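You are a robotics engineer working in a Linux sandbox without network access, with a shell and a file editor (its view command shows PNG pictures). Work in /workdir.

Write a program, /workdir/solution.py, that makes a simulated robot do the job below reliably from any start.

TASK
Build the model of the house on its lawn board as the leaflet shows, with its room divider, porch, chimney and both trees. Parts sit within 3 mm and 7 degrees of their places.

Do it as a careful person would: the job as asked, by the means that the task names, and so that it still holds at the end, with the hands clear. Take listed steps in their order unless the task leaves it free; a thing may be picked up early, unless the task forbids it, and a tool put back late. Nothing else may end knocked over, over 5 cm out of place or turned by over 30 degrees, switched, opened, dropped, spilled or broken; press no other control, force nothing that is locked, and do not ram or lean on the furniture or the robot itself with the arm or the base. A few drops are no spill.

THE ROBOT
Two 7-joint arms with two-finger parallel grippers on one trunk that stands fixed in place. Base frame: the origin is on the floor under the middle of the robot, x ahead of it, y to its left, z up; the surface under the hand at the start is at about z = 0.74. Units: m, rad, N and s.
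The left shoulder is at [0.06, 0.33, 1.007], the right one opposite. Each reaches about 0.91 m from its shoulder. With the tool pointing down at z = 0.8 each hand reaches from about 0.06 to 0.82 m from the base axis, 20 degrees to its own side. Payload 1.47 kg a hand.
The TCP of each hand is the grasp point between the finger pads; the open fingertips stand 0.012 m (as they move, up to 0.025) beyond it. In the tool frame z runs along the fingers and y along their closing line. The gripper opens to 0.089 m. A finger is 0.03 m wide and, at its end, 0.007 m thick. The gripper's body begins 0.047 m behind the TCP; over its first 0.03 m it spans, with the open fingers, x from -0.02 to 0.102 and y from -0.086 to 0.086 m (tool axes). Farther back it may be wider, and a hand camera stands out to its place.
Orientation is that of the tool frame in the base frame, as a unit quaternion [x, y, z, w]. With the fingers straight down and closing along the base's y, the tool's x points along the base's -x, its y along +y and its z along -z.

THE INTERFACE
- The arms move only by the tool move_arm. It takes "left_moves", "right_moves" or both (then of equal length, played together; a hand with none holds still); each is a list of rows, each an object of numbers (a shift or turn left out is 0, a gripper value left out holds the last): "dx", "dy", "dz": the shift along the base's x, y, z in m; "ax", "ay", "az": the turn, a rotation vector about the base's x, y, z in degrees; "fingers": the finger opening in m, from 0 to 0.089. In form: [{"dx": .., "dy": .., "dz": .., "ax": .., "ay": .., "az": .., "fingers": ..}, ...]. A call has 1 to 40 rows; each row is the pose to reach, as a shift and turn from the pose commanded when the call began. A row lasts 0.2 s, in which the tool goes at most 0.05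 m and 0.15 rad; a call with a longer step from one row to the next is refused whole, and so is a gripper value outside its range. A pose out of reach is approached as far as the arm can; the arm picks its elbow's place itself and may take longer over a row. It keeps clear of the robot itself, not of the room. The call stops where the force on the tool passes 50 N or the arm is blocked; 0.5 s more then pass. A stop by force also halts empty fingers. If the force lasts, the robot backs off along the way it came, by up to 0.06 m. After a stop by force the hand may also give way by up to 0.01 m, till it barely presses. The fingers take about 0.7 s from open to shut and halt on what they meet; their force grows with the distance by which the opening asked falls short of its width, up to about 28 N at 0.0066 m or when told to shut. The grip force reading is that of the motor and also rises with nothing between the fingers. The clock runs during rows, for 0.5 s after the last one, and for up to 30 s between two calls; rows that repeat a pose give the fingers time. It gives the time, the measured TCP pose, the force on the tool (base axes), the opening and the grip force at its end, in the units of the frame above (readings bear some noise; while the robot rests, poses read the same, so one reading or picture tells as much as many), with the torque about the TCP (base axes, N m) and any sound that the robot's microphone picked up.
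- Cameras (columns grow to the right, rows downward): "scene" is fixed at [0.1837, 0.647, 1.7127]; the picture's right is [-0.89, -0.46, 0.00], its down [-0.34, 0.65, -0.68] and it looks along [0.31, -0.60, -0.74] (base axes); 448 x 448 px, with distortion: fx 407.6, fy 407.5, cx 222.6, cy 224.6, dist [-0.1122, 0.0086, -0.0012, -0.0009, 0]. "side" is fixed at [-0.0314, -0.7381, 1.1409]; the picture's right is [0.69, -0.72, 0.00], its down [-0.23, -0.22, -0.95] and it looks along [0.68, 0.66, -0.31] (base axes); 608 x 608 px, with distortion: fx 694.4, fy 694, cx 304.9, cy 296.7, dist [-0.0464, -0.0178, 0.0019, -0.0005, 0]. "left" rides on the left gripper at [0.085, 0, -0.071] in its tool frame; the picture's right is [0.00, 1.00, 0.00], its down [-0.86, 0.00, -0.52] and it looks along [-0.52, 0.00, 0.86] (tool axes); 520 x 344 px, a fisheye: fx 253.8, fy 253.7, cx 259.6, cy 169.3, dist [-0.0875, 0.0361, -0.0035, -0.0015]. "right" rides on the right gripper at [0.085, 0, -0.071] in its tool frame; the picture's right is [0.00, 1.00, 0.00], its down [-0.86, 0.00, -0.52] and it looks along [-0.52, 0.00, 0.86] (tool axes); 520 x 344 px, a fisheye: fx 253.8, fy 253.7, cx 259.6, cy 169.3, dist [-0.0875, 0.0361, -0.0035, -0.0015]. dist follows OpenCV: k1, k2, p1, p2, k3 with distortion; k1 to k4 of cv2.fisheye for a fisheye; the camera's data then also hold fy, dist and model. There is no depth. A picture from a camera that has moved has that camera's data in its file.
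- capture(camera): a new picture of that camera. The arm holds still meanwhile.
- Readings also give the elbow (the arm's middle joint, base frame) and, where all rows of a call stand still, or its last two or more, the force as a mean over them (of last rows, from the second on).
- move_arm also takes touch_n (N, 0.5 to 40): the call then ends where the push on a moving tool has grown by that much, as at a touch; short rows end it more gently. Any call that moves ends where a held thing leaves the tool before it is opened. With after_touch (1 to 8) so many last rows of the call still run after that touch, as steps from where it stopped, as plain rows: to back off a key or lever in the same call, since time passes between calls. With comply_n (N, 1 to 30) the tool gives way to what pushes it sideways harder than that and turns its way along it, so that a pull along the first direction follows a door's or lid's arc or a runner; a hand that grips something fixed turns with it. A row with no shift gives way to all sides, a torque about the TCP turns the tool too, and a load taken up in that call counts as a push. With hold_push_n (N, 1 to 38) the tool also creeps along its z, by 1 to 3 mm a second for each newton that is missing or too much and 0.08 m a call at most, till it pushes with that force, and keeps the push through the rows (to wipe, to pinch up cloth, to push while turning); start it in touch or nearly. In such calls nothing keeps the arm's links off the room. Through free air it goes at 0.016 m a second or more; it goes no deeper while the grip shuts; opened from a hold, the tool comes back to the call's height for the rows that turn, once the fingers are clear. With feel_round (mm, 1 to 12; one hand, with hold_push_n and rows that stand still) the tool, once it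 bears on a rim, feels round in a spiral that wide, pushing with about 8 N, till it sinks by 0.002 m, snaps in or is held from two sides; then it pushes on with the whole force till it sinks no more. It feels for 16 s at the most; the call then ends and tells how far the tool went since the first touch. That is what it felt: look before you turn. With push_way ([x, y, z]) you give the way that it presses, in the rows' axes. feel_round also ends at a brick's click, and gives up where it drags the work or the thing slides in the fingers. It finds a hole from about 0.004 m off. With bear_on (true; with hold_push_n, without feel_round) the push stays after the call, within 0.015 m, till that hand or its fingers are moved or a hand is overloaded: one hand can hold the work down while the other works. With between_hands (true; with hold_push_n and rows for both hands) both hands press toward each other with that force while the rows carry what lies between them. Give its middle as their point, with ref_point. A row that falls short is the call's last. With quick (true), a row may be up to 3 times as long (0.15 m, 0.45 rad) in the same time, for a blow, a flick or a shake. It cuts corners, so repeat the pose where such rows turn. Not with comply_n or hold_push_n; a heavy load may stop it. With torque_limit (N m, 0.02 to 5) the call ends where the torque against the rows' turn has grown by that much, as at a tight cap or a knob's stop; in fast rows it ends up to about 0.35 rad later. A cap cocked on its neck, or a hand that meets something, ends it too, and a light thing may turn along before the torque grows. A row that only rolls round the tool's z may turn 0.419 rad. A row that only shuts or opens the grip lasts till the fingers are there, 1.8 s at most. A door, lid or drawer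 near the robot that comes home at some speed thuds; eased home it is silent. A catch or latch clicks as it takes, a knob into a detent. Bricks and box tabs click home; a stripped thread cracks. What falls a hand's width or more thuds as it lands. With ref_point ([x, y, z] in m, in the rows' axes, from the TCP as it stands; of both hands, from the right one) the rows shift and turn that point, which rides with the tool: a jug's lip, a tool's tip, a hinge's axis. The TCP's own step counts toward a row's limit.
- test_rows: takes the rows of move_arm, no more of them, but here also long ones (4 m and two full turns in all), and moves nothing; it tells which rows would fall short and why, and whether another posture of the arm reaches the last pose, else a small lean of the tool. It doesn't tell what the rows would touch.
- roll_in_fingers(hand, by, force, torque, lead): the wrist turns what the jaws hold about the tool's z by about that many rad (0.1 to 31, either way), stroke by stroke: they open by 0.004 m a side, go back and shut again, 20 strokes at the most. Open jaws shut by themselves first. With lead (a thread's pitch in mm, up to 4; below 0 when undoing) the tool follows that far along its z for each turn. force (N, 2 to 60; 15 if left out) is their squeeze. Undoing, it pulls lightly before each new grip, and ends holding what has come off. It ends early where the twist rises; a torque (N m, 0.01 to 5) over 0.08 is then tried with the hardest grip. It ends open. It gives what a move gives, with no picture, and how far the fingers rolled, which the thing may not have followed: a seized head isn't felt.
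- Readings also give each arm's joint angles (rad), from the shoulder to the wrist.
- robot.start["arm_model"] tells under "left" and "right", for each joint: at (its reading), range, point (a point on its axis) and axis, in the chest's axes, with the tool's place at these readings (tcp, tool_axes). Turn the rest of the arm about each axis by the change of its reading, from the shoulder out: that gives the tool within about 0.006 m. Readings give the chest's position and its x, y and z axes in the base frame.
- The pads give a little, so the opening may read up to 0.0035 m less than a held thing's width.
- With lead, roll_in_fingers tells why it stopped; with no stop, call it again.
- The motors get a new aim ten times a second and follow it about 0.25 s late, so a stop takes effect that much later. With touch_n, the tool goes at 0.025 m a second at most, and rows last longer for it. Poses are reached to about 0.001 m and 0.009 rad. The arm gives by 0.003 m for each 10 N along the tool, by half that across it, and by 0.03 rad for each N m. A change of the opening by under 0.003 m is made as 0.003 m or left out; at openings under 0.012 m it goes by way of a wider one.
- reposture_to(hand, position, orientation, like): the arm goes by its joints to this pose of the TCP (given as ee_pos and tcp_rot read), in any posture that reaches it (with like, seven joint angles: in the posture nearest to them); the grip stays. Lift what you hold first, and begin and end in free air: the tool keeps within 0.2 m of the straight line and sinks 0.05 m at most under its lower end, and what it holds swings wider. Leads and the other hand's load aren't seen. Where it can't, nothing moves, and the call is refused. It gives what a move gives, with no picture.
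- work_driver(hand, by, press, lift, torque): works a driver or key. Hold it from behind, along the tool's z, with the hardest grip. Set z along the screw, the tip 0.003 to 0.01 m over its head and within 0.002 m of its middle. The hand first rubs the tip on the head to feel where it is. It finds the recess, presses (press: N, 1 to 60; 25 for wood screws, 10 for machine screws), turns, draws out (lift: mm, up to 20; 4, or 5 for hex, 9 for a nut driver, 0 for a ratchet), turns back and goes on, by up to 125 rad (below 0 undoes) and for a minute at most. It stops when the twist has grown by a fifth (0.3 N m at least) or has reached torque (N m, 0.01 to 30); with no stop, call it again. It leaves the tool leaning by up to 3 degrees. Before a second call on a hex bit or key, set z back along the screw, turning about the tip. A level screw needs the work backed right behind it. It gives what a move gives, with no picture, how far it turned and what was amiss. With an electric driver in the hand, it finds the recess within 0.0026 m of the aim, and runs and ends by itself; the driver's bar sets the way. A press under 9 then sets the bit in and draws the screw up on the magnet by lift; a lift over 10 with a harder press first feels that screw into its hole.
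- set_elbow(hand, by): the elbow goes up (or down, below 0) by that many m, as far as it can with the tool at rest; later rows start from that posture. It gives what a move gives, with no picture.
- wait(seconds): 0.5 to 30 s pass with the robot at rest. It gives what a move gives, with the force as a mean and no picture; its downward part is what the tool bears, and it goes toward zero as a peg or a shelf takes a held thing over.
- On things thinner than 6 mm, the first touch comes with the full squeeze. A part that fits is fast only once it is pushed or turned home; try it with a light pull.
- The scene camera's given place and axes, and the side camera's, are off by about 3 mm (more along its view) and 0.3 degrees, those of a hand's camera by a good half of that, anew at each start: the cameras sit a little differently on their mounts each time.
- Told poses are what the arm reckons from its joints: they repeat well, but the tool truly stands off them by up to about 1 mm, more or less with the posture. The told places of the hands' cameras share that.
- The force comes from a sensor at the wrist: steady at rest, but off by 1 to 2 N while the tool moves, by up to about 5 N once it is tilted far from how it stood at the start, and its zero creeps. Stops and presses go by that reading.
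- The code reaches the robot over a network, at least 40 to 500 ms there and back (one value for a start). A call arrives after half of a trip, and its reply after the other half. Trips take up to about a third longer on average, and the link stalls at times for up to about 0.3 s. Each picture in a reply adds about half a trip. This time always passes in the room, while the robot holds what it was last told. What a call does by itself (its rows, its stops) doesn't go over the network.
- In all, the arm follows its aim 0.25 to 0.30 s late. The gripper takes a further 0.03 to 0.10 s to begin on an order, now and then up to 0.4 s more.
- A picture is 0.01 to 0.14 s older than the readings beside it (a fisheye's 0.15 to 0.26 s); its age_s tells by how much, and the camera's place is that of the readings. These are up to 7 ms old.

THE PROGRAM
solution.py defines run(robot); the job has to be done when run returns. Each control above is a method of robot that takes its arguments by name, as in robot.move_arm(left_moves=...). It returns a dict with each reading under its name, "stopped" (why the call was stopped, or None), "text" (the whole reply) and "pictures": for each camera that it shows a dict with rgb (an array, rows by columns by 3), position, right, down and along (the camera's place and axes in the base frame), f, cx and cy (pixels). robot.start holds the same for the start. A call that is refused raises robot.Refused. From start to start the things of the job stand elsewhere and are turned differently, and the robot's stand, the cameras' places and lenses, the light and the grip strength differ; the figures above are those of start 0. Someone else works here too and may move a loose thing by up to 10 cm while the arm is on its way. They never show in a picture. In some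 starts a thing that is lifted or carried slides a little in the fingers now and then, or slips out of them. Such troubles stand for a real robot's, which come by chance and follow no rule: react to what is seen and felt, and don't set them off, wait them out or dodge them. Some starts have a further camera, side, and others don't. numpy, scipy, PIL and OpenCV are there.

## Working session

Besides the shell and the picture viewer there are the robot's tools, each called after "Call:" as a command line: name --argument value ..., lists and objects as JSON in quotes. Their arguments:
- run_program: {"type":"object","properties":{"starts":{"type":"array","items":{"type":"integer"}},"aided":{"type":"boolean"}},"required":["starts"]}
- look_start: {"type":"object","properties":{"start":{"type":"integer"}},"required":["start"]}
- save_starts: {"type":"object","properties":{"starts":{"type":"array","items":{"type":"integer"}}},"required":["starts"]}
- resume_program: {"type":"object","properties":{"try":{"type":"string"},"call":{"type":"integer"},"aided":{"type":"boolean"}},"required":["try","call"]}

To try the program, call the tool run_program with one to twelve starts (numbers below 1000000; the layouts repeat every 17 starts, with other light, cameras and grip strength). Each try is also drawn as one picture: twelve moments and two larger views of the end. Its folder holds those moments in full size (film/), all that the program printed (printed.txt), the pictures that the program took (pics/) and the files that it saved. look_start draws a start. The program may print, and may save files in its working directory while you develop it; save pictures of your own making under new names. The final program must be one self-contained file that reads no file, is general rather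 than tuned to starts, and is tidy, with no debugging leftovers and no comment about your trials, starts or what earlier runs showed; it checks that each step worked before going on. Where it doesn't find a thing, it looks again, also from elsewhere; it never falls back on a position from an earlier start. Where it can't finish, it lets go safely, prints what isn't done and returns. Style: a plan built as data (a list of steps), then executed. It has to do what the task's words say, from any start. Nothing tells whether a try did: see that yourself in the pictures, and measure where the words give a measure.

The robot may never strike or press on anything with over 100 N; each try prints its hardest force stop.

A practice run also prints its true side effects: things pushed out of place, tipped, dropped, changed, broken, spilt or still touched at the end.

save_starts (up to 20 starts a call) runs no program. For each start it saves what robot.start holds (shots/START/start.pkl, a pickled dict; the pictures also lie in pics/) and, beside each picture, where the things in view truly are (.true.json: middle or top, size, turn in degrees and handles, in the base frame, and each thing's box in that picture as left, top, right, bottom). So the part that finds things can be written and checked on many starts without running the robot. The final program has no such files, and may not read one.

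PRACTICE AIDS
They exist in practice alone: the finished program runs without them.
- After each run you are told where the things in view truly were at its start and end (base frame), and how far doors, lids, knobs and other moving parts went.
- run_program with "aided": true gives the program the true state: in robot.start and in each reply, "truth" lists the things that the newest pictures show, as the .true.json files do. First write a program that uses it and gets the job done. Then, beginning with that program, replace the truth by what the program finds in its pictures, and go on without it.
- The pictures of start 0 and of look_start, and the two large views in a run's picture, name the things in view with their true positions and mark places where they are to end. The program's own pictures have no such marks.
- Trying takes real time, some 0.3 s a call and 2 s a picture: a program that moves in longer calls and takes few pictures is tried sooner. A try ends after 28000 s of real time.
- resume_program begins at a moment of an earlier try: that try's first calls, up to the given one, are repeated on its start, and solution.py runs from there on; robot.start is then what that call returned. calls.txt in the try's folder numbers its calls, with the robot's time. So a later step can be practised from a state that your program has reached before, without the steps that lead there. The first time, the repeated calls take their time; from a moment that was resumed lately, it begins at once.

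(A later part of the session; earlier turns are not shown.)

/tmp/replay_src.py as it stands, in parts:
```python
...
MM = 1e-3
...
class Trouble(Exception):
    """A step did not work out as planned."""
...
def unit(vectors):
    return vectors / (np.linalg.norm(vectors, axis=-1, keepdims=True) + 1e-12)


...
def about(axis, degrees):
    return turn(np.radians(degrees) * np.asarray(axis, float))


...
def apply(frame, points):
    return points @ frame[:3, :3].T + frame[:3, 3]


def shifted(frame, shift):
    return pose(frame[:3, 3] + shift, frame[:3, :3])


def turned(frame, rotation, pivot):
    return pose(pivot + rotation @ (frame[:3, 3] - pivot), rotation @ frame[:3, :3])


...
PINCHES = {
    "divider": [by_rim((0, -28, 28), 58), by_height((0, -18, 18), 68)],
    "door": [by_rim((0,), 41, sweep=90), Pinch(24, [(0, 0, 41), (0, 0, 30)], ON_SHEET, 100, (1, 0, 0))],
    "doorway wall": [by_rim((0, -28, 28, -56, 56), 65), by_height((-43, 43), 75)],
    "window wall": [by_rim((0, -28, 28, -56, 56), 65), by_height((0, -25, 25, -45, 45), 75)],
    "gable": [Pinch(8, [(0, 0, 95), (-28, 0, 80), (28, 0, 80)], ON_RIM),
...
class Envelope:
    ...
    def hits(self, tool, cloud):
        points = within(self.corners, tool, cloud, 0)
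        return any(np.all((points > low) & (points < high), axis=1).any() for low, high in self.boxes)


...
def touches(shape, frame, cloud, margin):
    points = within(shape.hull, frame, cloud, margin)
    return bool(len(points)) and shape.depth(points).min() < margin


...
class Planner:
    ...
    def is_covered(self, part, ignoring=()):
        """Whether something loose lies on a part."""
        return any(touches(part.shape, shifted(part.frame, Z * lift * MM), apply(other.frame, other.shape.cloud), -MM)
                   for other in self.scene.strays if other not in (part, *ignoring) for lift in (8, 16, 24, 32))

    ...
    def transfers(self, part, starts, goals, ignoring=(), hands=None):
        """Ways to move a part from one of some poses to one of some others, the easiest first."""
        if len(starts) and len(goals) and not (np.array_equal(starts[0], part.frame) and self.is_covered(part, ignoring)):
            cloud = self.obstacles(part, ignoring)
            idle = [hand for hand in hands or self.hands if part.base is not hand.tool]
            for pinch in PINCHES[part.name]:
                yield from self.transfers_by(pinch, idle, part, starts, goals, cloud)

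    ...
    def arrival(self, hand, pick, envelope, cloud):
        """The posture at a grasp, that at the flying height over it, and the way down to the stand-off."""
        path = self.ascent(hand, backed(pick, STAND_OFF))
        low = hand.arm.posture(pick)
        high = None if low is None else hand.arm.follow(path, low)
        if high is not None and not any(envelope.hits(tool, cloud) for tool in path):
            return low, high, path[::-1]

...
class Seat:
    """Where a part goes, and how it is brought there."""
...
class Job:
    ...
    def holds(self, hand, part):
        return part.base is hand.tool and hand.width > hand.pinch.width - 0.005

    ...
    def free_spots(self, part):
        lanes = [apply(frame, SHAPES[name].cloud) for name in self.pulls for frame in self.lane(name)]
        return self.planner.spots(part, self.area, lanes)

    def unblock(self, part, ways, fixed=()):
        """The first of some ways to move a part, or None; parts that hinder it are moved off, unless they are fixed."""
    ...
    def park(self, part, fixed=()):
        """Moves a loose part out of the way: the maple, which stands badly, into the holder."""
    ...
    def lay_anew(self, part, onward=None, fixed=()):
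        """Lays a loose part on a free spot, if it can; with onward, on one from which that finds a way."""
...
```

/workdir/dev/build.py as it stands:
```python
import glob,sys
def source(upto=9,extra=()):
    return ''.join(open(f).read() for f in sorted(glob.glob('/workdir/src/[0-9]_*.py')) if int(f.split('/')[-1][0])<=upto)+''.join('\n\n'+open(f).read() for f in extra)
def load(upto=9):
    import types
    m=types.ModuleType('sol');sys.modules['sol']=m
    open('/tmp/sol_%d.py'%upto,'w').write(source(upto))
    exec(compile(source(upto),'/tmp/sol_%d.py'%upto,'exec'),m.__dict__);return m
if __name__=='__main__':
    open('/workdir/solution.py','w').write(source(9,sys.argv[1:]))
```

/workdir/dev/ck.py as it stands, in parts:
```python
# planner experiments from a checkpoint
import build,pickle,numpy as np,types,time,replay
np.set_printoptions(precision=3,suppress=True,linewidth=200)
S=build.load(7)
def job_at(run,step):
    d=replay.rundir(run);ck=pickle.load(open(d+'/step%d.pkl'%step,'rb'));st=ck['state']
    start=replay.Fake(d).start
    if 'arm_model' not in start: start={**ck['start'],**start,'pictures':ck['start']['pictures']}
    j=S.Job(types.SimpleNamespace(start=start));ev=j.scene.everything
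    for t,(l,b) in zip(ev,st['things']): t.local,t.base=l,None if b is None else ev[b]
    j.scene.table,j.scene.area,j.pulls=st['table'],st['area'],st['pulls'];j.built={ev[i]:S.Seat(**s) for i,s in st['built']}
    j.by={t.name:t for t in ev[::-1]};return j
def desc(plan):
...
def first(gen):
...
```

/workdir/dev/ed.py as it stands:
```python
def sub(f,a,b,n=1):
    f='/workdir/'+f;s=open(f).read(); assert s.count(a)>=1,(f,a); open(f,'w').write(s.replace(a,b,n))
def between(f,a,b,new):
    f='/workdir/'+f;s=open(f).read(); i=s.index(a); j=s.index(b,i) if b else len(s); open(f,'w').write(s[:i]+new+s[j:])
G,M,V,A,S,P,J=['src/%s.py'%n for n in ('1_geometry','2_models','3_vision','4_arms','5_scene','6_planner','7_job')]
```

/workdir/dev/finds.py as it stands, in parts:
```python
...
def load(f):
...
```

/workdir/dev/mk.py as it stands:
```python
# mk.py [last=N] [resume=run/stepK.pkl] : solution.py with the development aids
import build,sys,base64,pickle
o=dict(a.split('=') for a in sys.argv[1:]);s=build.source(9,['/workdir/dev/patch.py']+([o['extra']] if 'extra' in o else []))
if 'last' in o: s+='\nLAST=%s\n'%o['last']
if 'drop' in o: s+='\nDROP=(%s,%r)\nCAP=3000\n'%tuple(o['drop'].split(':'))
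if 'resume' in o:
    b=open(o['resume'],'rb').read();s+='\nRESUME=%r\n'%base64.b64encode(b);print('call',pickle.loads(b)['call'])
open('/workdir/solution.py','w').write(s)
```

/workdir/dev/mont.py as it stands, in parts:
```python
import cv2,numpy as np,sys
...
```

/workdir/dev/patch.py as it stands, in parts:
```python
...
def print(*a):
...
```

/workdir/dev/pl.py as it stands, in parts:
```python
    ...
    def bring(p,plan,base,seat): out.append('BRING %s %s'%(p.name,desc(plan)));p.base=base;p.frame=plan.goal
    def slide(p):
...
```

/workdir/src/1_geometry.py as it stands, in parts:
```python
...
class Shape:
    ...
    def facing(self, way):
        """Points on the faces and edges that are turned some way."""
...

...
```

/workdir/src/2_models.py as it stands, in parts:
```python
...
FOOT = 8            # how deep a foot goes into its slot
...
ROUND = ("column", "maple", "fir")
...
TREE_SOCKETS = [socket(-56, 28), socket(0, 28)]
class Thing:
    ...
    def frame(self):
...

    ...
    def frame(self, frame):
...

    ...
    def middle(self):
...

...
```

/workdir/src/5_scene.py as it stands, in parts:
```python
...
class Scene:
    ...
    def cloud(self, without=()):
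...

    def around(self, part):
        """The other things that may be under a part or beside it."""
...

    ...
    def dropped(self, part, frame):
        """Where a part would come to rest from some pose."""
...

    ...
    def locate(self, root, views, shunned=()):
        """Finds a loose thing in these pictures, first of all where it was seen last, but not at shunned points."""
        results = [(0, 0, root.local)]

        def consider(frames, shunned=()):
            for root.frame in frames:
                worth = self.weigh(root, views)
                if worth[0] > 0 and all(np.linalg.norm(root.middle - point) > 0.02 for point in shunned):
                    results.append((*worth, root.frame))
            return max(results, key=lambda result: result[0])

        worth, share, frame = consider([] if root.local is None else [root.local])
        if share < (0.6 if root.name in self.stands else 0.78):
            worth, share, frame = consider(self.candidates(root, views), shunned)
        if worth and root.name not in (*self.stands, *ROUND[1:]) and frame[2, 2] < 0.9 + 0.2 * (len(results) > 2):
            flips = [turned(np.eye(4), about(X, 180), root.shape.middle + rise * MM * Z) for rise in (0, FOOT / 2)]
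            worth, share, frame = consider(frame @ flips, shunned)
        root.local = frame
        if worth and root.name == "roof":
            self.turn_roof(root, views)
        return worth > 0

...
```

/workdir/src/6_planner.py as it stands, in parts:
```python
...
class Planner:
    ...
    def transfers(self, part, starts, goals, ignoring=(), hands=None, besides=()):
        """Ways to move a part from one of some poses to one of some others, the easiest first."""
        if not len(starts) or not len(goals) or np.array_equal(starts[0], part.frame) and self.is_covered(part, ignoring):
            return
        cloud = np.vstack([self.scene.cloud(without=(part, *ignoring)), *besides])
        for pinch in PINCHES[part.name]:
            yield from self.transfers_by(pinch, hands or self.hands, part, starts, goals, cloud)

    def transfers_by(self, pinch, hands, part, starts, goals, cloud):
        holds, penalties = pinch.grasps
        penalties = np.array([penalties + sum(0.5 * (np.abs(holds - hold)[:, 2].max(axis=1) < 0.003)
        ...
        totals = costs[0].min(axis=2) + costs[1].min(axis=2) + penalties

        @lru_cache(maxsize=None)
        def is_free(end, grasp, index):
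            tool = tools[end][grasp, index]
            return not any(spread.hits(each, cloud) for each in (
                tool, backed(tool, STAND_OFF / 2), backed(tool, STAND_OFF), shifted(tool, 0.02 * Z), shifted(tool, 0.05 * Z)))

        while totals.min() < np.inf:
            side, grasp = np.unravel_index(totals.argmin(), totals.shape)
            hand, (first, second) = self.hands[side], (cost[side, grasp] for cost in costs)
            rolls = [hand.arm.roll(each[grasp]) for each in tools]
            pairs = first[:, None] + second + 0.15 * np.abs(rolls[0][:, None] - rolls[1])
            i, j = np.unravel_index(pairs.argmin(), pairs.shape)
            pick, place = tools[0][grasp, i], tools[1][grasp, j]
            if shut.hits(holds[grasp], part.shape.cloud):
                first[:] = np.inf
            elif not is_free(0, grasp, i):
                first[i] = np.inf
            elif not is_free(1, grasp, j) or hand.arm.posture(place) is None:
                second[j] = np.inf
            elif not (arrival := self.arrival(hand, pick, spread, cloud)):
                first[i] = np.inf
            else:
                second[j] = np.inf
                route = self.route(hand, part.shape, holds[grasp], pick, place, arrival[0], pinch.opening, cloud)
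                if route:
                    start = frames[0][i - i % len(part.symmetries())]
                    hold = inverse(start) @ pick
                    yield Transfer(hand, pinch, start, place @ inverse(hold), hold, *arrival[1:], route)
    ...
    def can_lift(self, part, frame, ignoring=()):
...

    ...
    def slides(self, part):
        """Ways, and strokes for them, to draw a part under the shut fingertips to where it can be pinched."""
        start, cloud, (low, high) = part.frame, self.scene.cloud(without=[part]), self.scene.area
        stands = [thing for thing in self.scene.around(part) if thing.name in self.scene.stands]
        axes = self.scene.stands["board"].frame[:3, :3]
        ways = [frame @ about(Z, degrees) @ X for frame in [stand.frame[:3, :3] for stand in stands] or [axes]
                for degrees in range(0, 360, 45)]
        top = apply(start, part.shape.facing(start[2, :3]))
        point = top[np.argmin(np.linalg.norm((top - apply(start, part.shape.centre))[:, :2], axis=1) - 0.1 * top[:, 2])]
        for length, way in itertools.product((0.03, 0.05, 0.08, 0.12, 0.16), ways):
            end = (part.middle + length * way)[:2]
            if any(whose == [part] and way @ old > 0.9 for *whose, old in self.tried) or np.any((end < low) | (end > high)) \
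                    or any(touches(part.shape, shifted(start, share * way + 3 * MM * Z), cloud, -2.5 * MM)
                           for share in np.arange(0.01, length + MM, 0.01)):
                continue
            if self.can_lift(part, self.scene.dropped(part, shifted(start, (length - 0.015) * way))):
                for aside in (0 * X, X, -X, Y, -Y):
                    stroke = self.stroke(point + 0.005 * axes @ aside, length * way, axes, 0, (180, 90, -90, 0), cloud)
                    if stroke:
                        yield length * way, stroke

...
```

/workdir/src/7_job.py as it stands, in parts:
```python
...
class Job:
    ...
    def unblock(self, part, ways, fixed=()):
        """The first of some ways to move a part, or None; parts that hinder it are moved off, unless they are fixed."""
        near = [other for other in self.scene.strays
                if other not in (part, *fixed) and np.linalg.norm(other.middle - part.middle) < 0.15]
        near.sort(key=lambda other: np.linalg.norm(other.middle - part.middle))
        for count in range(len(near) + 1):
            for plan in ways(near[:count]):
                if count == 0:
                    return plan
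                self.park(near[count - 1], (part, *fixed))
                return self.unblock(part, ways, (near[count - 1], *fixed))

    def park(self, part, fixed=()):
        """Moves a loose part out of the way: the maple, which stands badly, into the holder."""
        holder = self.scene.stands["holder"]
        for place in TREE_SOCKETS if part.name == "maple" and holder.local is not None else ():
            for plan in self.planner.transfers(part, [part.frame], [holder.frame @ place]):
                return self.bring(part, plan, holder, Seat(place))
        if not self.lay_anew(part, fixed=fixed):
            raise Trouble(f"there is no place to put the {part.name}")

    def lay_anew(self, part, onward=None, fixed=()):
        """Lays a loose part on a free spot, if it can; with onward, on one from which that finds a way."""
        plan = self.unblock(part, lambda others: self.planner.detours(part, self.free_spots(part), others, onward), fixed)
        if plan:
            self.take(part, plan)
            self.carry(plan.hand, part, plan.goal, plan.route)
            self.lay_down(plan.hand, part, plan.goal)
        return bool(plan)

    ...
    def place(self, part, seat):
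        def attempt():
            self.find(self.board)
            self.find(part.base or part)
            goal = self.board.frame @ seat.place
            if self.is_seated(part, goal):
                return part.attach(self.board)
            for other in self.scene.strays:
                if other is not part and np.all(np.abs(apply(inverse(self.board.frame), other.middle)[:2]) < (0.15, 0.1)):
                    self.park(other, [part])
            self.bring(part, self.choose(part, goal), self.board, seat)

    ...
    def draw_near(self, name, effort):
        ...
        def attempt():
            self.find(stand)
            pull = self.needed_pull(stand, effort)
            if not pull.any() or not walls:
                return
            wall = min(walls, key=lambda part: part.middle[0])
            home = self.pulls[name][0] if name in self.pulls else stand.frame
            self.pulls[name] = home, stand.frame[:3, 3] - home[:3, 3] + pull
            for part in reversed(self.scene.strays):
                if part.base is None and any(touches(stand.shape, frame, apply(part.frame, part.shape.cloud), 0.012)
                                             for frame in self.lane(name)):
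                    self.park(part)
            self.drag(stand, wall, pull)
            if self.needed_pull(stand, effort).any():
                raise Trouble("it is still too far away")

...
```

```bash
cd /workdir/dev; export OMP_NUM_THREADS=1 OPENBLAS_NUM_THREADS=1; python3 - <<'EOF'
from ed import *
sub(P,'''        cloud = np.vstack([self.scene.cloud(without=(part, *ignoring)), *besides])
        for pinch in PINCHES[part.name]:
            yield from self.transfers_by(pinch, hands or self.hands, part, starts, goals, cloud)

    def transfers_by(self, pinch, hands, part, starts, goals, cloud):
''','''        cloud = self.scene.cloud(without=(part, *ignoring))
        for pinch in PINCHES[part.name]:
            yield from self.transfers_by(pinch, hands or self.hands, part, starts, goals, np.vstack([cloud, *besides]), cloud)

    def transfers_by(self, pinch, hands, part, starts, goals, *clouds):
''')
sub(P,'''            return not any(spread.hits(each, cloud) for each in (''','''            return not any(spread.hits(each, clouds[end]) for each in (''')
sub(P,'''        while totals.min() < np.inf:
''','''        routes = 0
        while totals.min() < np.inf and routes < 25:
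''')
sub(P,'''self.arrival(hand, pick, spread, cloud)):''','''self.arrival(hand, pick, spread, clouds[0])):''')
sub(P,'''                second[j] = np.inf
                route = self.route(hand, part.shape, holds[grasp], pick, place, arrival[0], pinch.opening, cloud)''','''                second[j], routes = np.inf, routes + 1
                route = self.route(hand, part.shape, holds[grasp], pick, place, arrival[0], pinch.opening, clouds[1])''')
sub(P,'''        start, cloud, (low, high) = part.frame, self.scene.cloud(without=[part]), self.scene.area
''','''        start, cloud = part.frame, self.scene.cloud(without=[part])
        low, high = np.sort([*self.scene.area, part.middle[:2]], axis=0)[::2]
''')
EOF
cat > x.py <<'EOF'
from pl import *
from ck import first
import itertools
job,part,goal,c=load('14.14:61');P=job.planner;sc=job.scene
st=P.stroke
def stroke(*a):
    r=st(*a);print('stroke',a[0],a[1],bool(r));return r
P.stroke=stroke
cl=P.can_lift
def can(p,f,*a):
    r=cl(p,f,*a);print('lift',(f[:3,3]-part.frame[:3,3]),r);return r
P.can_lift=can
print(next(P.slides(part),None), [(t.name,t.middle) for t in sc.loose if t.local is not None])
EOF
timeout 300 python3 x.py; timeout 200 python3 pl.py 14.8:212 14.8:235 14.7:46 14.9:62 14.9:470 14.10:769
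```

```text
lift [0.015 0.    0.   ] False
lift [-0.015 -0.     0.   ] False
lift [ 0.015 -0.     0.   ] False
lift [-0.015  0.     0.   ] False
lift [0.035 0.    0.   ] False
lift [-0.035 -0.     0.   ] False
lift [ 0.035 -0.001  0.   ] False
lift [-0.035  0.001  0.   ] False
lift [0.065 0.    0.   ] False
lift [-0.065 -0.     0.   ] False
lift [ 0.065 -0.001  0.   ] False
lift [-0.065  0.001  0.   ] False
lift [0.105 0.    0.   ] False
lift [-0.105 -0.     0.   ] False
lift [ 0.105 -0.002  0.   ] False
lift [-0.105  0.002  0.   ] False
lift [0.145 0.    0.   ] False
lift [ 0.145 -0.003  0.   ] False
None [('board', array([0.732, 0.048, 0.749])), ('rack', array([0.646, 0.358, 0.75 ])), ('holder', array([ 0.596, -0.212,  0.749])), ('divider', array([0.657, 0.234, 0.743])), ('roof', array([ 0.781, -0.301,  0.771])), ('canopy', array([0.554, 0.032, 0.743])), ('maple', array([ 0.624, -0.21 ,  0.781])), ('fir', array([ 0.556, -0.353,  0.754]))]
14.8:212 gable 10s SLIDE [-0. 80.  0.] | HAND l w80 t0/45 s0.93/0.56 hold[ -0. -13.  -8.] | BRING gable r w8 t45/0 s0.60/0.85 hold[  0.   0. 109.]
14.8:235 gable 32s SLIDE [ -3. -30.  -0.] | HAND l w80 t11/45 s0.89/0.56 hold[  0. -13.  -9.] | BRING gable r w8 t46/10 s0.50/0.91 hold[30.  0. 93.]
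14.7:46 divider 18s HAND l w68 t15/28 s0.70/0.62 hold[ 18. -18.  34.] | BRING divider r w8 t62/0 s0.82/0.97 hold[-33.  -0.  80.]
14.9:62 divider 8s HAND l w68 t1/45 s0.71/0.73 hold[-25. -18.  34.] | BRING divider r w8 t46/10 s0.59/0.89 hold[30.  0. 71.]
14.9:470 gable 8s HAND l w80 t7/45 s0.82/0.66 hold[  0. -13.  -8.] | BRING gable r w8 t46/10 s0.59/0.91 hold[30.  0. 93.]
14.10:769 roof 2s HAND r w4.7 t7/78 s0.82/0.53 hold[ 0. 67.  7.] | BRING roof l w9.6 t46/10 s0.66/0.89 hold[-4.  0. 78.]
```

```bash
cd /workdir/dev; export OMP_NUM_THREADS=1 OPENBLAS_NUM_THREADS=1; python3 - <<'EOF'
from ed import *
between(P,'    def slides(self, part):','    def arrival(','''    def slides(self, part):
        """Ways, and strokes for them, to draw a part under the shut fingertips towards where it can be pinched."""
        cloud, axes = self.scene.cloud(without=[part]), self.scene.stands["board"].frame[:3, :3]
        low, high = np.sort([*self.scene.area, part.middle[:2]], axis=0)[::2]
        frames = [thing.frame[:3, :3] for thing in self.scene.around(part) if thing.name in self.scene.stands]
        ways = [frame @ about(Z, degrees) @ X for frame in frames or [axes] for degrees in range(0, 360, 45)]
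        top = apply(part.frame, part.shape.facing(part.frame[2, :3]))
        offsets = np.linalg.norm((top - apply(part.frame, part.shape.centre))[:, :2], axis=1)
        point = top[np.argmin(offsets - 0.1 * top[:, 2])]

        def legs(start, lengths):
            for length, way in itertools.product(lengths, ways):
                end = apply(start, part.shape.middle) + length * way
                if np.all((low - MM < end[:2]) & (end[:2] < high + MM)) \\
                        and not any(touches(part.shape, shifted(start, share * way + 3 * MM * Z), cloud, -2.5 * MM)
                                    for share in np.arange(0.01, length + MM, 0.01)):
                    yield length * way, self.scene.dropped(part, shifted(start, (length - 0.015) * way))

        firsts = [(way, end) for way, end in legs(part.frame, (0.03, 0.05, 0.08, 0.12, 0.16))
                  if not any(whose == [part] and unit(way) @ old > 0.9 for *whose, old in self.tried)]
        for twice, (way, end) in itertools.product((False, True), firsts):
            if any(self.can_lift(part, last) for _, last in (legs(end, [0.04]) if twice else [(way, end)])):
                for aside in (0 * X, X, -X, Y, -Y):
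                    if stroke := self.stroke(point + 0.005 * axes @ aside, way, axes, 0, (180, 90, -90, 0), cloud):
                        yield way, stroke

''')
EOF
timeout 200 python3 pl.py 14.14:61; (timeout 500 python3 pl.py 0/2 '014*' > /tmp/a.txt 2>&1 & timeout 500 python3 pl.py 1/2 '014*' > /tmp/b.txt 2>&1; wait); cat /tmp/a.txt /tmp/b.txt | sed 's/ hold\[[^]]*\]//g' | cut -c1-220
```

```text
14.14:61 divider 23s SLIDE [-80.  -0.  -0.] | SLIDE [  0. -30.  -0.] | HAND l w68 t0/28 s0.68/0.74 hold[-18. -17.  34.] | BRING divider r w8 t64/20 s0.68/0.98 hold[38. -0. 68.]
14.10:108 door 2s LAY door r w24 t9/10 s0.75/0.98 tilt90 | BRING door r w24 t30/60 s0.95/0.52
14.12:123 door 1s LAY door r w24 t2/0 s0.57/0.71 tilt90 | BRING door l w24 t50/40 s0.53/0.76
14.13:213 gable 19s HAND l w80 t3/45 s0.85/0.56 | BRING gable r w8 t45/0 s0.60/0.84
14.14:61 divider 24s SLIDE [-80.  -0.  -0.] | SLIDE [  0. -30.  -0.] | HAND l w68 t0/28 s0.68/0.74 | BRING divider r w8 t64/20 s0.68/0.98
14.2:92 door 2s LAY fir l w34 t14/1 s0.71/0.64 tilt101 | LAY canopy r w80 t0/0 s0.72/0.69 tilt0 | BRING door r w8 t41/50 s0.90/0.84
14.2:132 door 1s LAY door r w24 t0/0 s0.73/0.79 tilt90 | BRING door r w24 t30/60 s0.69/0.73
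14.3:98 door 1s LAY door r w8 t8/10 s0.77/0.96 tilt90 | BRING door r w8 t40/50 s0.87/0.73
14.7:46 divider 18s HAND l w68 t15/28 s0.70/0.62 | BRING divider r w8 t62/0 s0.82/0.97
14.7:96 divider 13s HAND l w68 t1/45 s0.55/0.62 | BRING divider r w8 t46/10 s0.75/0.91
14.7:110 divider 11s HAND l w68 t2/45 s0.59/0.64 | BRING divider r w8 t69/60 s0.37/0.73
14.8:212 gable 11s SLIDE [-0. 80.  0.] | HAND l w80 t0/45 s0.93/0.56 | BRING gable r w8 t45/0 s0.60/0.85
14.9:62 divider 8s HAND l w68 t1/45 s0.71/0.73 | BRING divider r w8 t46/10 s0.59/0.89
14.9:90 divider 13s HAND l w68 t0/45 s0.62/0.69 | BRING divider r w8 t69/60 s0.42/0.68
14.9:119 divider 13s HAND l w68 t1/45 s0.63/0.69 | BRING divider r w8 t69/60 s0.42/0.68
14.10:666 canopy 5s LAY canopy l w46 t1/0 s0.72/0.52 tilt0 | BRING canopy l w80 t0/0 s0.52/0.82
14.10:769 roof 2s HAND r w4.7 t7/78 s0.82/0.53 | BRING roof l w9.6 t46/10 s0.66/0.89
14.10:843 fir 2s LAY fir l w34 t1/1 s0.63/0.48 tilt101 | BRING fir l w34 t51/50 s0.47/0.60
14.12:94 door 2s LAY canopy r w80 t1/0 s0.58/0.56 tilt0 | LAY door r w24 t2/0 s0.59/0.69 tilt90 | BRING door l w24 t50/40 s0.54/0.76
14.12:133 door 1s LAY door r w24 t1/0 s0.58/0.71 tilt90 | BRING door l w24 t50/40 s0.53/0.76
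14.12:598 fir 3s LAY fir r w34 t0/1 s0.52/0.63 tilt101 | BRING fir r w34 t51/50 s0.52/0.84
14.13:298 gable 10s SLIDE [-0. 30. -0.] | HAND l w80 t1/45 s0.91/0.56 | BRING gable r w8 t46/10 s0.53/0.87
14.14:86 door 5s SLIDE [-0. 30.  0.] | LAY door r w52 t0/0 s0.82/0.77 tilt90 | BRING door l w8 t40/50 s0.80/0.89
14.16:272 gable 13s SLIDE [-50.  -0.  -0.] | HAND l w80 t1/45 s0.66/0.56 | BRING gable r w8 t45/0 s0.60/0.75
14.2:144 door 2s LAY door l w52 t1/0 s0.86/0.64 tilt90 | BRING door l w24 t40/50 s0.60/0.65
14.7:107 divider 12s HAND l w68 t0/45 s0.57/0.64 | BRING divider r w8 t69/60 s0.37/0.73
14.8:106 door 3s T:there is no place to put the canopy | T:there is no place to put the canopy | T:there is no place to put the canopy
14.8:235 gable 32s SLIDE [ -3. -30.  -0.] | HAND l w80 t11/45 s0.89/0.56 | BRING gable r w8 t46/10 s0.50/0.91
14.9:191 door 2s LAY door r w24 t1/0 s0.77/0.73 tilt90 | BRING door l w24 t30/60 s0.67/0.73
14.9:470 gable 8s HAND l w80 t7/45 s0.82/0.66 | BRING gable r w8 t46/10 s0.59/0.91
```

```bash
cd /workdir/dev; export OMP_NUM_THREADS=1 OPENBLAS_NUM_THREADS=1; python3 - <<'EOF'
from ed import *
sub(J,'''                self.park(near[count - 1], (part, *fixed))
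                return self.unblock(part, ways, (near[count - 1], *fixed))
''','''                hindrance = near[count - 1]
                return self.park(hindrance, (part, *fixed)) and self.unblock(part, ways, (hindrance, *fixed))
''')
between(J,'    def park(self, part','    def lay_anew','''    def park(self, part, fixed=()):
        """Moves a loose part out of the way, if it can: the maple, which stands badly, into the holder."""
        holder = self.scene.stands["holder"]
        for place in TREE_SOCKETS if part.name == "maple" and holder.local is not None else ():
            for plan in self.planner.transfers(part, [part.frame], [holder.frame @ place]):
                self.bring(part, plan, holder, Seat(place))
                return True
        return self.lay_anew(part, fixed=fixed)

    def remove(self, part, fixed=()):
        """Insists on moving a loose part out of the way."""
        if not self.park(part, fixed):
            self.slide(part)
            raise Trouble(f"the {part.name} is still in the way")

''')
sub(J,'self.park(other, [part])','self.remove(other, [part])')
sub(J,'''                    self.park(part)
            self.drag''','''                    self.remove(part)
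            self.drag''')
EOF
timeout 200 python3 pl.py 14.8:106; for s in 0 9; do timeout 250 python3 replay.py 14.$s upto=60 > /tmp/o.txt 2>&1; tail -5 /tmp/o.txt; grep -v "  move\|  repo" /tmp/replay.txt | cut -c1-200 | head -50; done
```

```text
14.8:106 door 2s NOSLIDE
   0     0 STEP 0 survey  real 0 cpu 1
  10    20 calib left [ 0.9  1.4  2.1  0.  -0.  -0.1] [157.5 152.4 153. ]
  20    39 calib right [-2.7  2.2 -2.8  0.   0.   0. ] [152.  139.9 137.7]
  20    39  locate board 8 views True [631.8   0.4 748.8] tilt 0 true[ 1.8  0.4 -1.2] t0 NEW ['3055/0.99'] 2.7s
  20    39  locate rack 8 views True [692.3 294.5 748.2] tilt 0 true[ 1.3  1.5 -0.8] t0 NEW ['1993/0.95'] 5.1s
  20    39  locate holder 8 views True [ 511.5 -270.8  747.8] tilt 0 true[ 1.5 -0.8 -1.2] t0 NEW ['690/0.94', '0/0.00'] 4.4s
  20    39  locate roof 8 views True [ 683.3 -340.6  770.4] tilt 0 true[ 1.3 -0.6 -0.6] t0 NEW ['525/0.95', '451/0.92', '0/0.00', '0/0.00', '0/0.00', '0/0.00', '522/0.94', '451/0.92', '522/0.94', '522
  20    39  locate canopy 8 views True [477.7  27.  743.8] tilt 2 true[ 1.7  1.  -1.2] t0 NEW ['157/0.91', '143/0.90', '157/0.91', '0/0.00', '190/0.88', '143/0.90', '160/0.81', '143/0.90', '128/0.90',
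  20    39  locate maple 8 views True [ 465.8 -422.1  770.8] tilt 0 true[ 1.8 -1.1 -1.2] t0 NEW ['126/0.99', '70/0.85', '0/0.00', '54/0.82', '0/0.00', '60/0.84', '126/0.99', '84/0.85', '0/0.00', '99/0
  20    39  locate fir 8 views True [ 442.5 -134.8  753.2] tilt 101 true[ 1.5  0.2 -1.8] t101 NEW ['149/0.94', '24/0.61', '0/0.00', '0/0.00', '172/0.97', '166/0.96', '143/0.95', '169/0.96', '64/0.80']
  20    39  locate board 8 views True [631.8   0.4 748.8] tilt 0 true[ 1.8  0.4 -1.2] t0 [ 0.  0. -0. -0. -0.  0.] ['3051/0.99'] 0.4s
  20    39  locate rack 8 views True [692.3 294.5 748.2] tilt 0 true[ 1.3  1.5 -0.8] t0 [-0. -0.  0.  0. -0.  0.] ['1996/0.95'] 1.0s
  20    39  locate holder 8 views True [ 511.5 -270.8  747.9] tilt 0 true[ 1.5 -0.8 -1.1] t0 [-0.  -0.   0.1 -0.   0.   0. ] ['696/0.94'] 0.4s
  20    39  locate roof 8 views True [ 683.3 -340.6  770.4] tilt 0 true[ 1.3 -0.6 -0.6] t0 [ 0. -0. -0. -0.  0.  0.] ['529/0.95'] 0.3s
  20    39  locate canopy 8 views True [478.   27.  743.2] tilt 0 true[ 2.   1.  -1.8] t0 [ 0.  -0.  -0.7  0.2  2.3 -0.3] ['152/0.90'] 0.2s
  20    39  locate maple 8 views True [ 465.8 -422.1  770.8] tilt 0 true[ 1.8 -1.1 -1.2] t0 [ 0.  -0.  -0.  -0.   0.   0.2] ['126/0.99'] 0.1s
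  20    39  locate fir 8 views True [ 442.5 -134.8  753.2] tilt 101 true[ 1.5  0.2 -1.8] t101 [ 0.  -0.  -0.  -0.  -0.  -0.1] ['169/0.96'] 0.1s
  20    39 STEP 1 draw_near rack [ 418.  -454.   805.4  520.7] real 38 cpu 37
  20    39 TAKE divider left tilt 0/0 stretch 0.73/0.67 hold [ 0.   0.  71.6] to [564.4 299.4 749.2]
  23    70  locate rack 1 views True [689.9 292.4 750.2] tilt 0 true[-1.1 -0.6  1.2] t0 [-2.3 -2.   1.9 -0.1  0.1 -0.2] ['672/0.95'] 0.2s
  25    74  locate rack 1 views True [690.6 291.9 749.7] tilt 0 true[-0.4 -1.1  0.7] t0 [ 0.6 -0.6 -0.4  0.1 -0.3 -0. ] ['686/0.87'] 0.3s
  25    74   fit [25] divider [ 0.  -0.  -0.  -0.1 -0.  -0.1] [147 149] c0.74 true[-0.4 -0.3  0.5] t0 | rack [-0.   0.   0.1  0.  -0.   0. ] [1062 1249] c0.87 true[-0.5 -1.1  0.8] t0
  29    80   grip l 0 w8.0 F [-0.1, 0.0, 0.1]
  31    83  locate rack 1 views True [653.  293.  749.8] tilt 0 true[-0.  -1.   0.8] t0 [ 0.  -0.5 -0.  -0.   0.2 -0.3] ['663/0.96'] 0.3s
  33    86   grip l 0.019 w18.8 F [0.0, 0.2, 0.2]
  35    88  locate rack 1 views True [652.9 293.3 749.8] tilt 0 true[-0.1 -0.7  0.8] t0 [-0.1  0.3  0.   0.  -0.1  0. ] ['656/0.86'] 0.3s
  35    88   fit [35] divider [-0.1 -0.  -0.   0.  -0.6 -0. ] [145 149] c0.69 true[-0.5 -0.6  0.7] t0 | rack [ 0.2 -0.1 -0.2  0.  -0.1 -0. ] [1169 1250] c0.87 true[ 0.1 -0.7  0.6] t0
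  35    88  sight 0.98 divider on rack [  0.5 -89.   -8. ] lean [ 0.2 -0.1] yaw -0.3 true[-0.9 -1.1  0.4] t0
  35    88 STEP 2 build divider  real 40 cpu 39
  35    88 TAKE divider left tilt 0/0 stretch 0.67/0.91 hold [ 0.   0.  71.6] to [656.8  35.5 750.8]
  38    91  locate rack 1 views True [652.8 294.  750.5] tilt 0 true[-0.2 -0.   1.5] t0 [-0.3  0.7  0.8 -0.1  0.2 -0.1] ['627/0.94'] 0.2s
  40    94  locate rack 1 views True [653.1 293.3 750.1] tilt 0 true[ 0.1 -0.7  1.1] t0 [ 0.3 -0.7 -0.3  0.1 -0.3  0.1] ['972/0.95'] 0.3s
  40    94   fit [40] divider [ 0. -0. -0.  0. -0.  0.] [149 149] c0.73 true[-0.9 -1.1  0.8] t0 | rack [ 0.1  0.  -0.   0.  -0.1  0. ] [1168 1240] c0.87 true[ 0.2 -0.7  1.1] t0
  44   101   grip l 0 w8.0 F [0.1, 0.1, -0.1]
  50   110  locate board 2 views True [628.8   0.8 750.5] tilt 0 true[-1.2  0.8  0.5] t0 [-3.   0.4  1.7 -0.2  0.1 -0.1] ['743/0.86'] 0.2s
  50   110   fit [49, 50] divider [-0. -0.  0.  0.  0. -0.] [284 314] c0.72 true[-1.3  1.4  0.3] t1 | cam [-1.2 -0.7 -0.2  0.   0.1  0.1] | board [-0.1 -0.2 -0.3  0.1  0.  -0. ] [1581 1658] c0.81 true
  50   110   inhand divider true [1.3 1.4 0.3] est [-0.2  0.   0. ] [ 0.  -0.   0.1] tilt 1 0
  50   110  sight 0.90 divider on board [-34.6  27.6  20. ] lean [-0.1  0.4] yaw -89.8 true[-1.5  1.3  0.2] t1
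  57   118  locate board 2 views True [628.5   0.7 750.6] tilt 0 true[-1.5  0.7  0.6] t0 [-0.1  0.1  0.4 -0.1 -0.   0.1] ['720/0.87'] 0.2s
  57   118   fit [56, 57] divider [-0. -0.  0.  0.  0. -0.] [257 311] c0.71 true[-2.3  0.6 -0.2] t0 | cam [-1.5 -0.9 -0.   0.   0.1  0.1] | board [-0.1 -0.3 -0.2  0.1  0.  -0.1] [1628 1667] c0.78 true
  57   118   inhand divider true [ 2.1  0.6 -0.1] est [-0.2  0.   0. ] [ 0.  -0.   0.1] tilt 0 0
  57   118  sight 0.82 divider on board [-35.3  25.2   3.5] lean [0.2 0.1] yaw -89.8 true[-2.3  0.6 -0.2] t0
[50] divider: FORCED DROP
   0     0 STEP 0 survey  real 0 cpu 1
  10    21 calib left [ 0.5  2.5 -0.3  0.  -0.  -0. ] [181.7 178.6 174. ]
  20    41 calib right [ 0.6  2.8 -1.4  0.   0.   0. ] [144.6 141.3 142.5]
  20    41  locate board 8 views True [681.  -51.9 750.9] tilt 0 true[ 1.  -1.9  0.9] t0 NEW ['3379/0.99'] 2.6s
  20    41  locate rack 8 views True [762.3 223.3 750.4] tilt 0 true[ 1.3 -1.7  1.4] t0 NEW ['1769/0.95'] 5.4s
  20    41  locate holder 8 views True [ 538.5 -305.3  749.8] tilt 0 true[ 0.5 -1.3  0.8] t0 NEW ['847/0.94', '0/0.00'] 4.5s
  20    41  locate roof 8 views True [ 700.5 -358.5  772.6] tilt 0 true[-0.5 -1.5  1.6] t0 NEW ['548/0.97', '548/0.97', '0/0.00', '0/0.00', '548/0.97', '0/0.00', '548/0.97', '0/0.00', '0/0.00', '0/0.0
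  20    41  locate canopy 8 views True [ 514.8 -141.6  745.8] tilt 180 true[ 0.8 -1.6  0.8] t0 NEW ['93/0.83', '0/0.00', '0/0.00', '0/0.00', '0/0.00', '0/0.00', '93/0.83', '0/0.00', '0/0.00', '0/0.00'
  20    41  locate maple 8 views True [ 520.5 -452.4  772.7] tilt 0 true[ 0.5 -1.4  0.7] t0 NEW ['133/0.99', '81/0.88', '82/0.88', '67/0.83', '73/0.87', '0/0.00', '87/0.84', '92/0.93', '0/0.00', '98/0
  20    41  locate fir 8 views True [ 506.  -153.9  765.6] tilt 102 true[ 1.  -0.9  0.6] t101 NEW ['132/0.82', '36/0.63', '0/0.00', '0/0.00', '0/0.00', '134/0.82', '0/0.00', '169/0.86', '152/0.85', '0
  20    41  locate board 8 views True [681.  -51.9 750.9] tilt 0 true[ 1.  -1.9  0.9] t0 [-0.  0.  0. -0.  0.  0.] ['3387/0.99'] 0.4s
  20    41  locate rack 8 views True [762.3 223.3 750.4] tilt 0 true[ 1.3 -1.7  1.4] t0 [-0.  0.  0.  0. -0. -0.] ['1770/0.95'] 1.0s
  20    41  locate holder 8 views True [ 538.5 -305.3  749.9] tilt 0 true[ 0.5 -1.3  0.9] t0 [-0.  0.  0. -0.  0.  0.] ['861/0.94'] 0.4s
  20    41  locate roof 8 views True [ 700.5 -358.5  772.6] tilt 0 true[-0.5 -1.5  1.6] t0 [-0. -0.  0.  0.  0.  0.] ['551/0.97'] 0.3s
  20    41  locate canopy 8 views True [ 514.8 -141.6  745.8] tilt 0 true[ 0.8 -1.6  0.8] t0 [  0.   -0.1 -10.  169.1 -61.6  -0. ] ['242/0.98', '256/0.98', '256/0.98'] 0.5s
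  20    41  locate maple 8 views True [ 520.5 -452.4  772.7] tilt 0 true[ 0.5 -1.4  0.7] t0 [ 0.   0.   0.  -0.  -0.   0.1] ['130/0.98'] 0.1s
  20    41  locate fir 8 views True [ 506.  -153.9  765.5] tilt 102 true[ 1.  -0.9  0.5] t101 [-0. -0. -0. -0.  0. -0.] ['162/0.85'] 0.2s
  20    41 STEP 1 draw_near rack [ 479.5 -611.1  877.7  452.7] real 38 cpu 39
  20    41 TAKE divider left tilt 0/0 stretch 0.85/0.70 hold [ 0.   0.  71.6] to [574.7 210.4 751.2]
  23    71  locate rack 1 views True [760.6 223.6 750.3] tilt 0 true[-0.4 -1.4  1.3] t0 [-1.6  0.3 -0.1 -0.   0.3  0. ] ['771/0.98'] 0.2s
  25    74  locate rack 1 views True [761.6 222.9 750.9] tilt 0 true[ 0.6 -2.1  1.9] t0 [ 0.9 -0.8  0.6 -0.  -0.4 -0. ] ['822/0.91'] 0.3s
  25    74   fit [25] divider [ 0.  -0.  -0.  -0.  -0.  -0.1] [149 149] c0.78 true[ 0.7 -2.1  1.5] t0 | rack [-0.  -0.   0.1 -0.  -0.   0. ] [1110 1251] c0.88 true[ 0.6 -2.1  2. ] t0
  29    81   grip l 0 w8.0 F [0.2, -0.1, 0.5]
  32    87  locate rack 1 views True [660.1 215.3 750.5] tilt 0 true[ 1.1 -2.7  1.5] t0 [-0.7 -0.3 -0.5  0.1  0.2 -0.3] ['693/0.97'] 0.3s
  34    90   grip l 0.019 w18.9 F [0.1, -0.2, 0.2]
  36    92  locate rack 1 views True [660.2 215.6 751.1] tilt 0 true[ 1.2 -2.4  2.1] t0 [ 0.1  0.2  0.6  0.1 -0.1  0. ] ['716/0.89'] 0.3s
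  36    92   fit [36] divider [-0.1 -0.  -0.   0.  -0.5 -0.1] [149 149] c0.74 true[ 0.9 -2.   1.9] t0 | rack [ 0.2 -0.  -0.2  0.  -0.1 -0. ] [1099 1186] c0.87 true[ 1.4 -2.5  1.9] t0
  36    92  sight 0.99 divider on rack [  0.4 -88.8  -8.2] lean [-0.3 -0.1] yaw -0.4 true[ 0.6 -2.3  1.4] t0
  36    92 STEP 2 build divider  real 41 cpu 41
  36    92 TAKE divider left tilt 10/10 stretch 0.74/0.92 hold [30.4  0.  71.4] to [706.1 -16.9 752.8]
  39    96  locate rack 1 views True [659.8 215.  750.6] tilt 0 true[ 0.8 -3.   1.6] t0 [-0.5 -0.6 -0.3 -0.   0.3 -0.1] ['511/0.90'] 0.2s
  41   100  locate rack 1 views True [660.5 214.9 750.2] tilt 0 true[ 1.5 -3.1  1.2] t0 [ 0.6 -0.  -0.4 -0.  -0.3 -0. ] ['960/0.97'] 0.3s
  41   100   fit [41] divider [ 0.  -0.  -0.   0.  -0.1  0. ] [134 134] c0.77 true[ 0.7 -2.8  0.6] t0 | rack [ 0.1 -0.  -0.  -0.1 -0.1 -0. ] [1105 1145] c0.86 true[ 1.5 -3.1  1.2] t0
  45   106   grip l 0 w8.0 F [0.3, 0.9, 0.6]
  50   116   grip l 0 w0.0 F [0.4, 0.2, 0.4]
  50   116 PRINT divider: FORCED DROP
  51   118   grip l 0.012 w12.2 F [0.4, 0.1, 0.4]
```

```bash
cd /workdir/dev; export OMP_NUM_THREADS=1 OPENBLAS_NUM_THREADS=1; python3 - <<'EOF'
from ed import *
sub(S,'''        if worth and root.name not in (*self.stands, *ROUND[1:]) and frame[2, 2] < 0.9 + 0.2 * (len(results) > 2):
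            flips = [turned(np.eye(4), about(X, 180), root.shape.middle + rise * MM * Z) for rise in (0, FOOT / 2)]
            worth, share, frame = consider(frame @ flips, shunned)
''','''        flips = [turned(np.eye(4), about(X, 180), root.shape.middle + rise * MM * Z) for rise in (0, FOOT / 2)]
        if worth and root.name == "canopy":     # it looks the same either way up
            frame = frame @ flips[0] if frame[2, 2] < 0 else frame
        elif worth and root.name not in (*self.stands, *ROUND[1:]) and frame[2, 2] < 0.9 + 0.2 * (len(results) > 2):
            worth, share, frame = consider(frame @ flips, shunned)
''')
EOF
python3 case.py 14.8:106 14.2:92 14.12:94; cat > x.py <<'EOF'
from pl import *
from ck import first
job,part,goal,c=load('14.8:106');P=job.planner;sc=job.scene
can=job.by['canopy']
print(P.is_covered(part),P.is_covered(can),P.can_lift(can,can.frame),P.can_lift(part,part.frame),P.can_lift(part,part.frame,[can]),can.middle,part.middle,sc.area,len(job.free_spots(can)))
print([(t.name,t.middle) for t in sc.loose if t.local is not None])
EOF
python3 x.py
```

```text
14.8:106 door [ 409. -103.  744.] tilt 90 true [-0. -2. -6.] 75
14.2:92 door [554. -76. 752.] tilt 91 true [ 1. -2. -0.] 90
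14.12:94 door [ 509. -207.  743.] tilt 88 true [ 7.  3. -1.] 90
True True False False True [ 0.427 -0.05   0.746] [ 0.409 -0.103  0.744] [[ 0.363 -0.471]
 [ 0.709  0.597]] 288
[('board', array([0.579, 0.051, 0.751])), ('rack', array([0.589, 0.362, 0.749])), ('holder', array([ 0.452, -0.209,  0.75 ])), ('door', array([ 0.409, -0.103,  0.744])), ('roof', array([ 0.622, -0.23 ,  0.771])), ('canopy', array([ 0.427, -0.05 ,  0.746])), ('maple', array([ 0.481, -0.206,  0.783])), ('fir', array([0.384, 0.068, 0.756]))]
```

View /workdir/view/a.png

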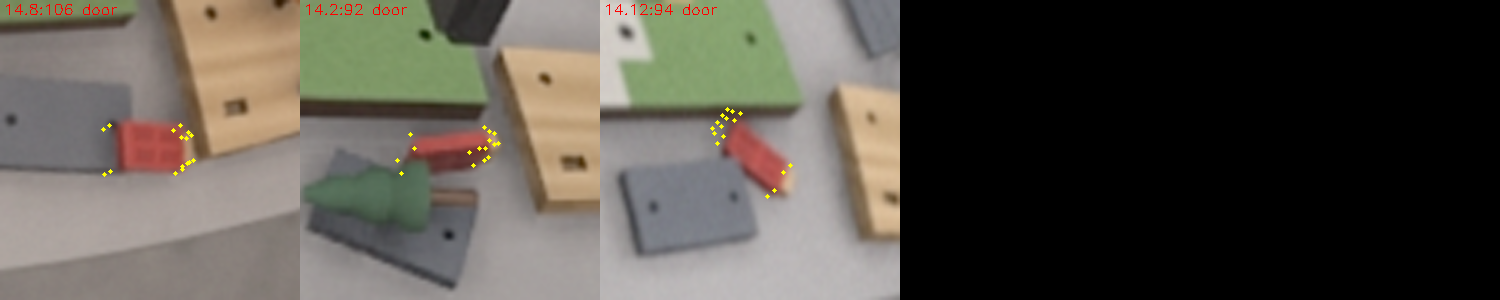

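```bash
cd /workdir/dev; cp -r ../src /tmp/src_018; python3 mk.py drop=0.35:all
```

```text
(no output)
```

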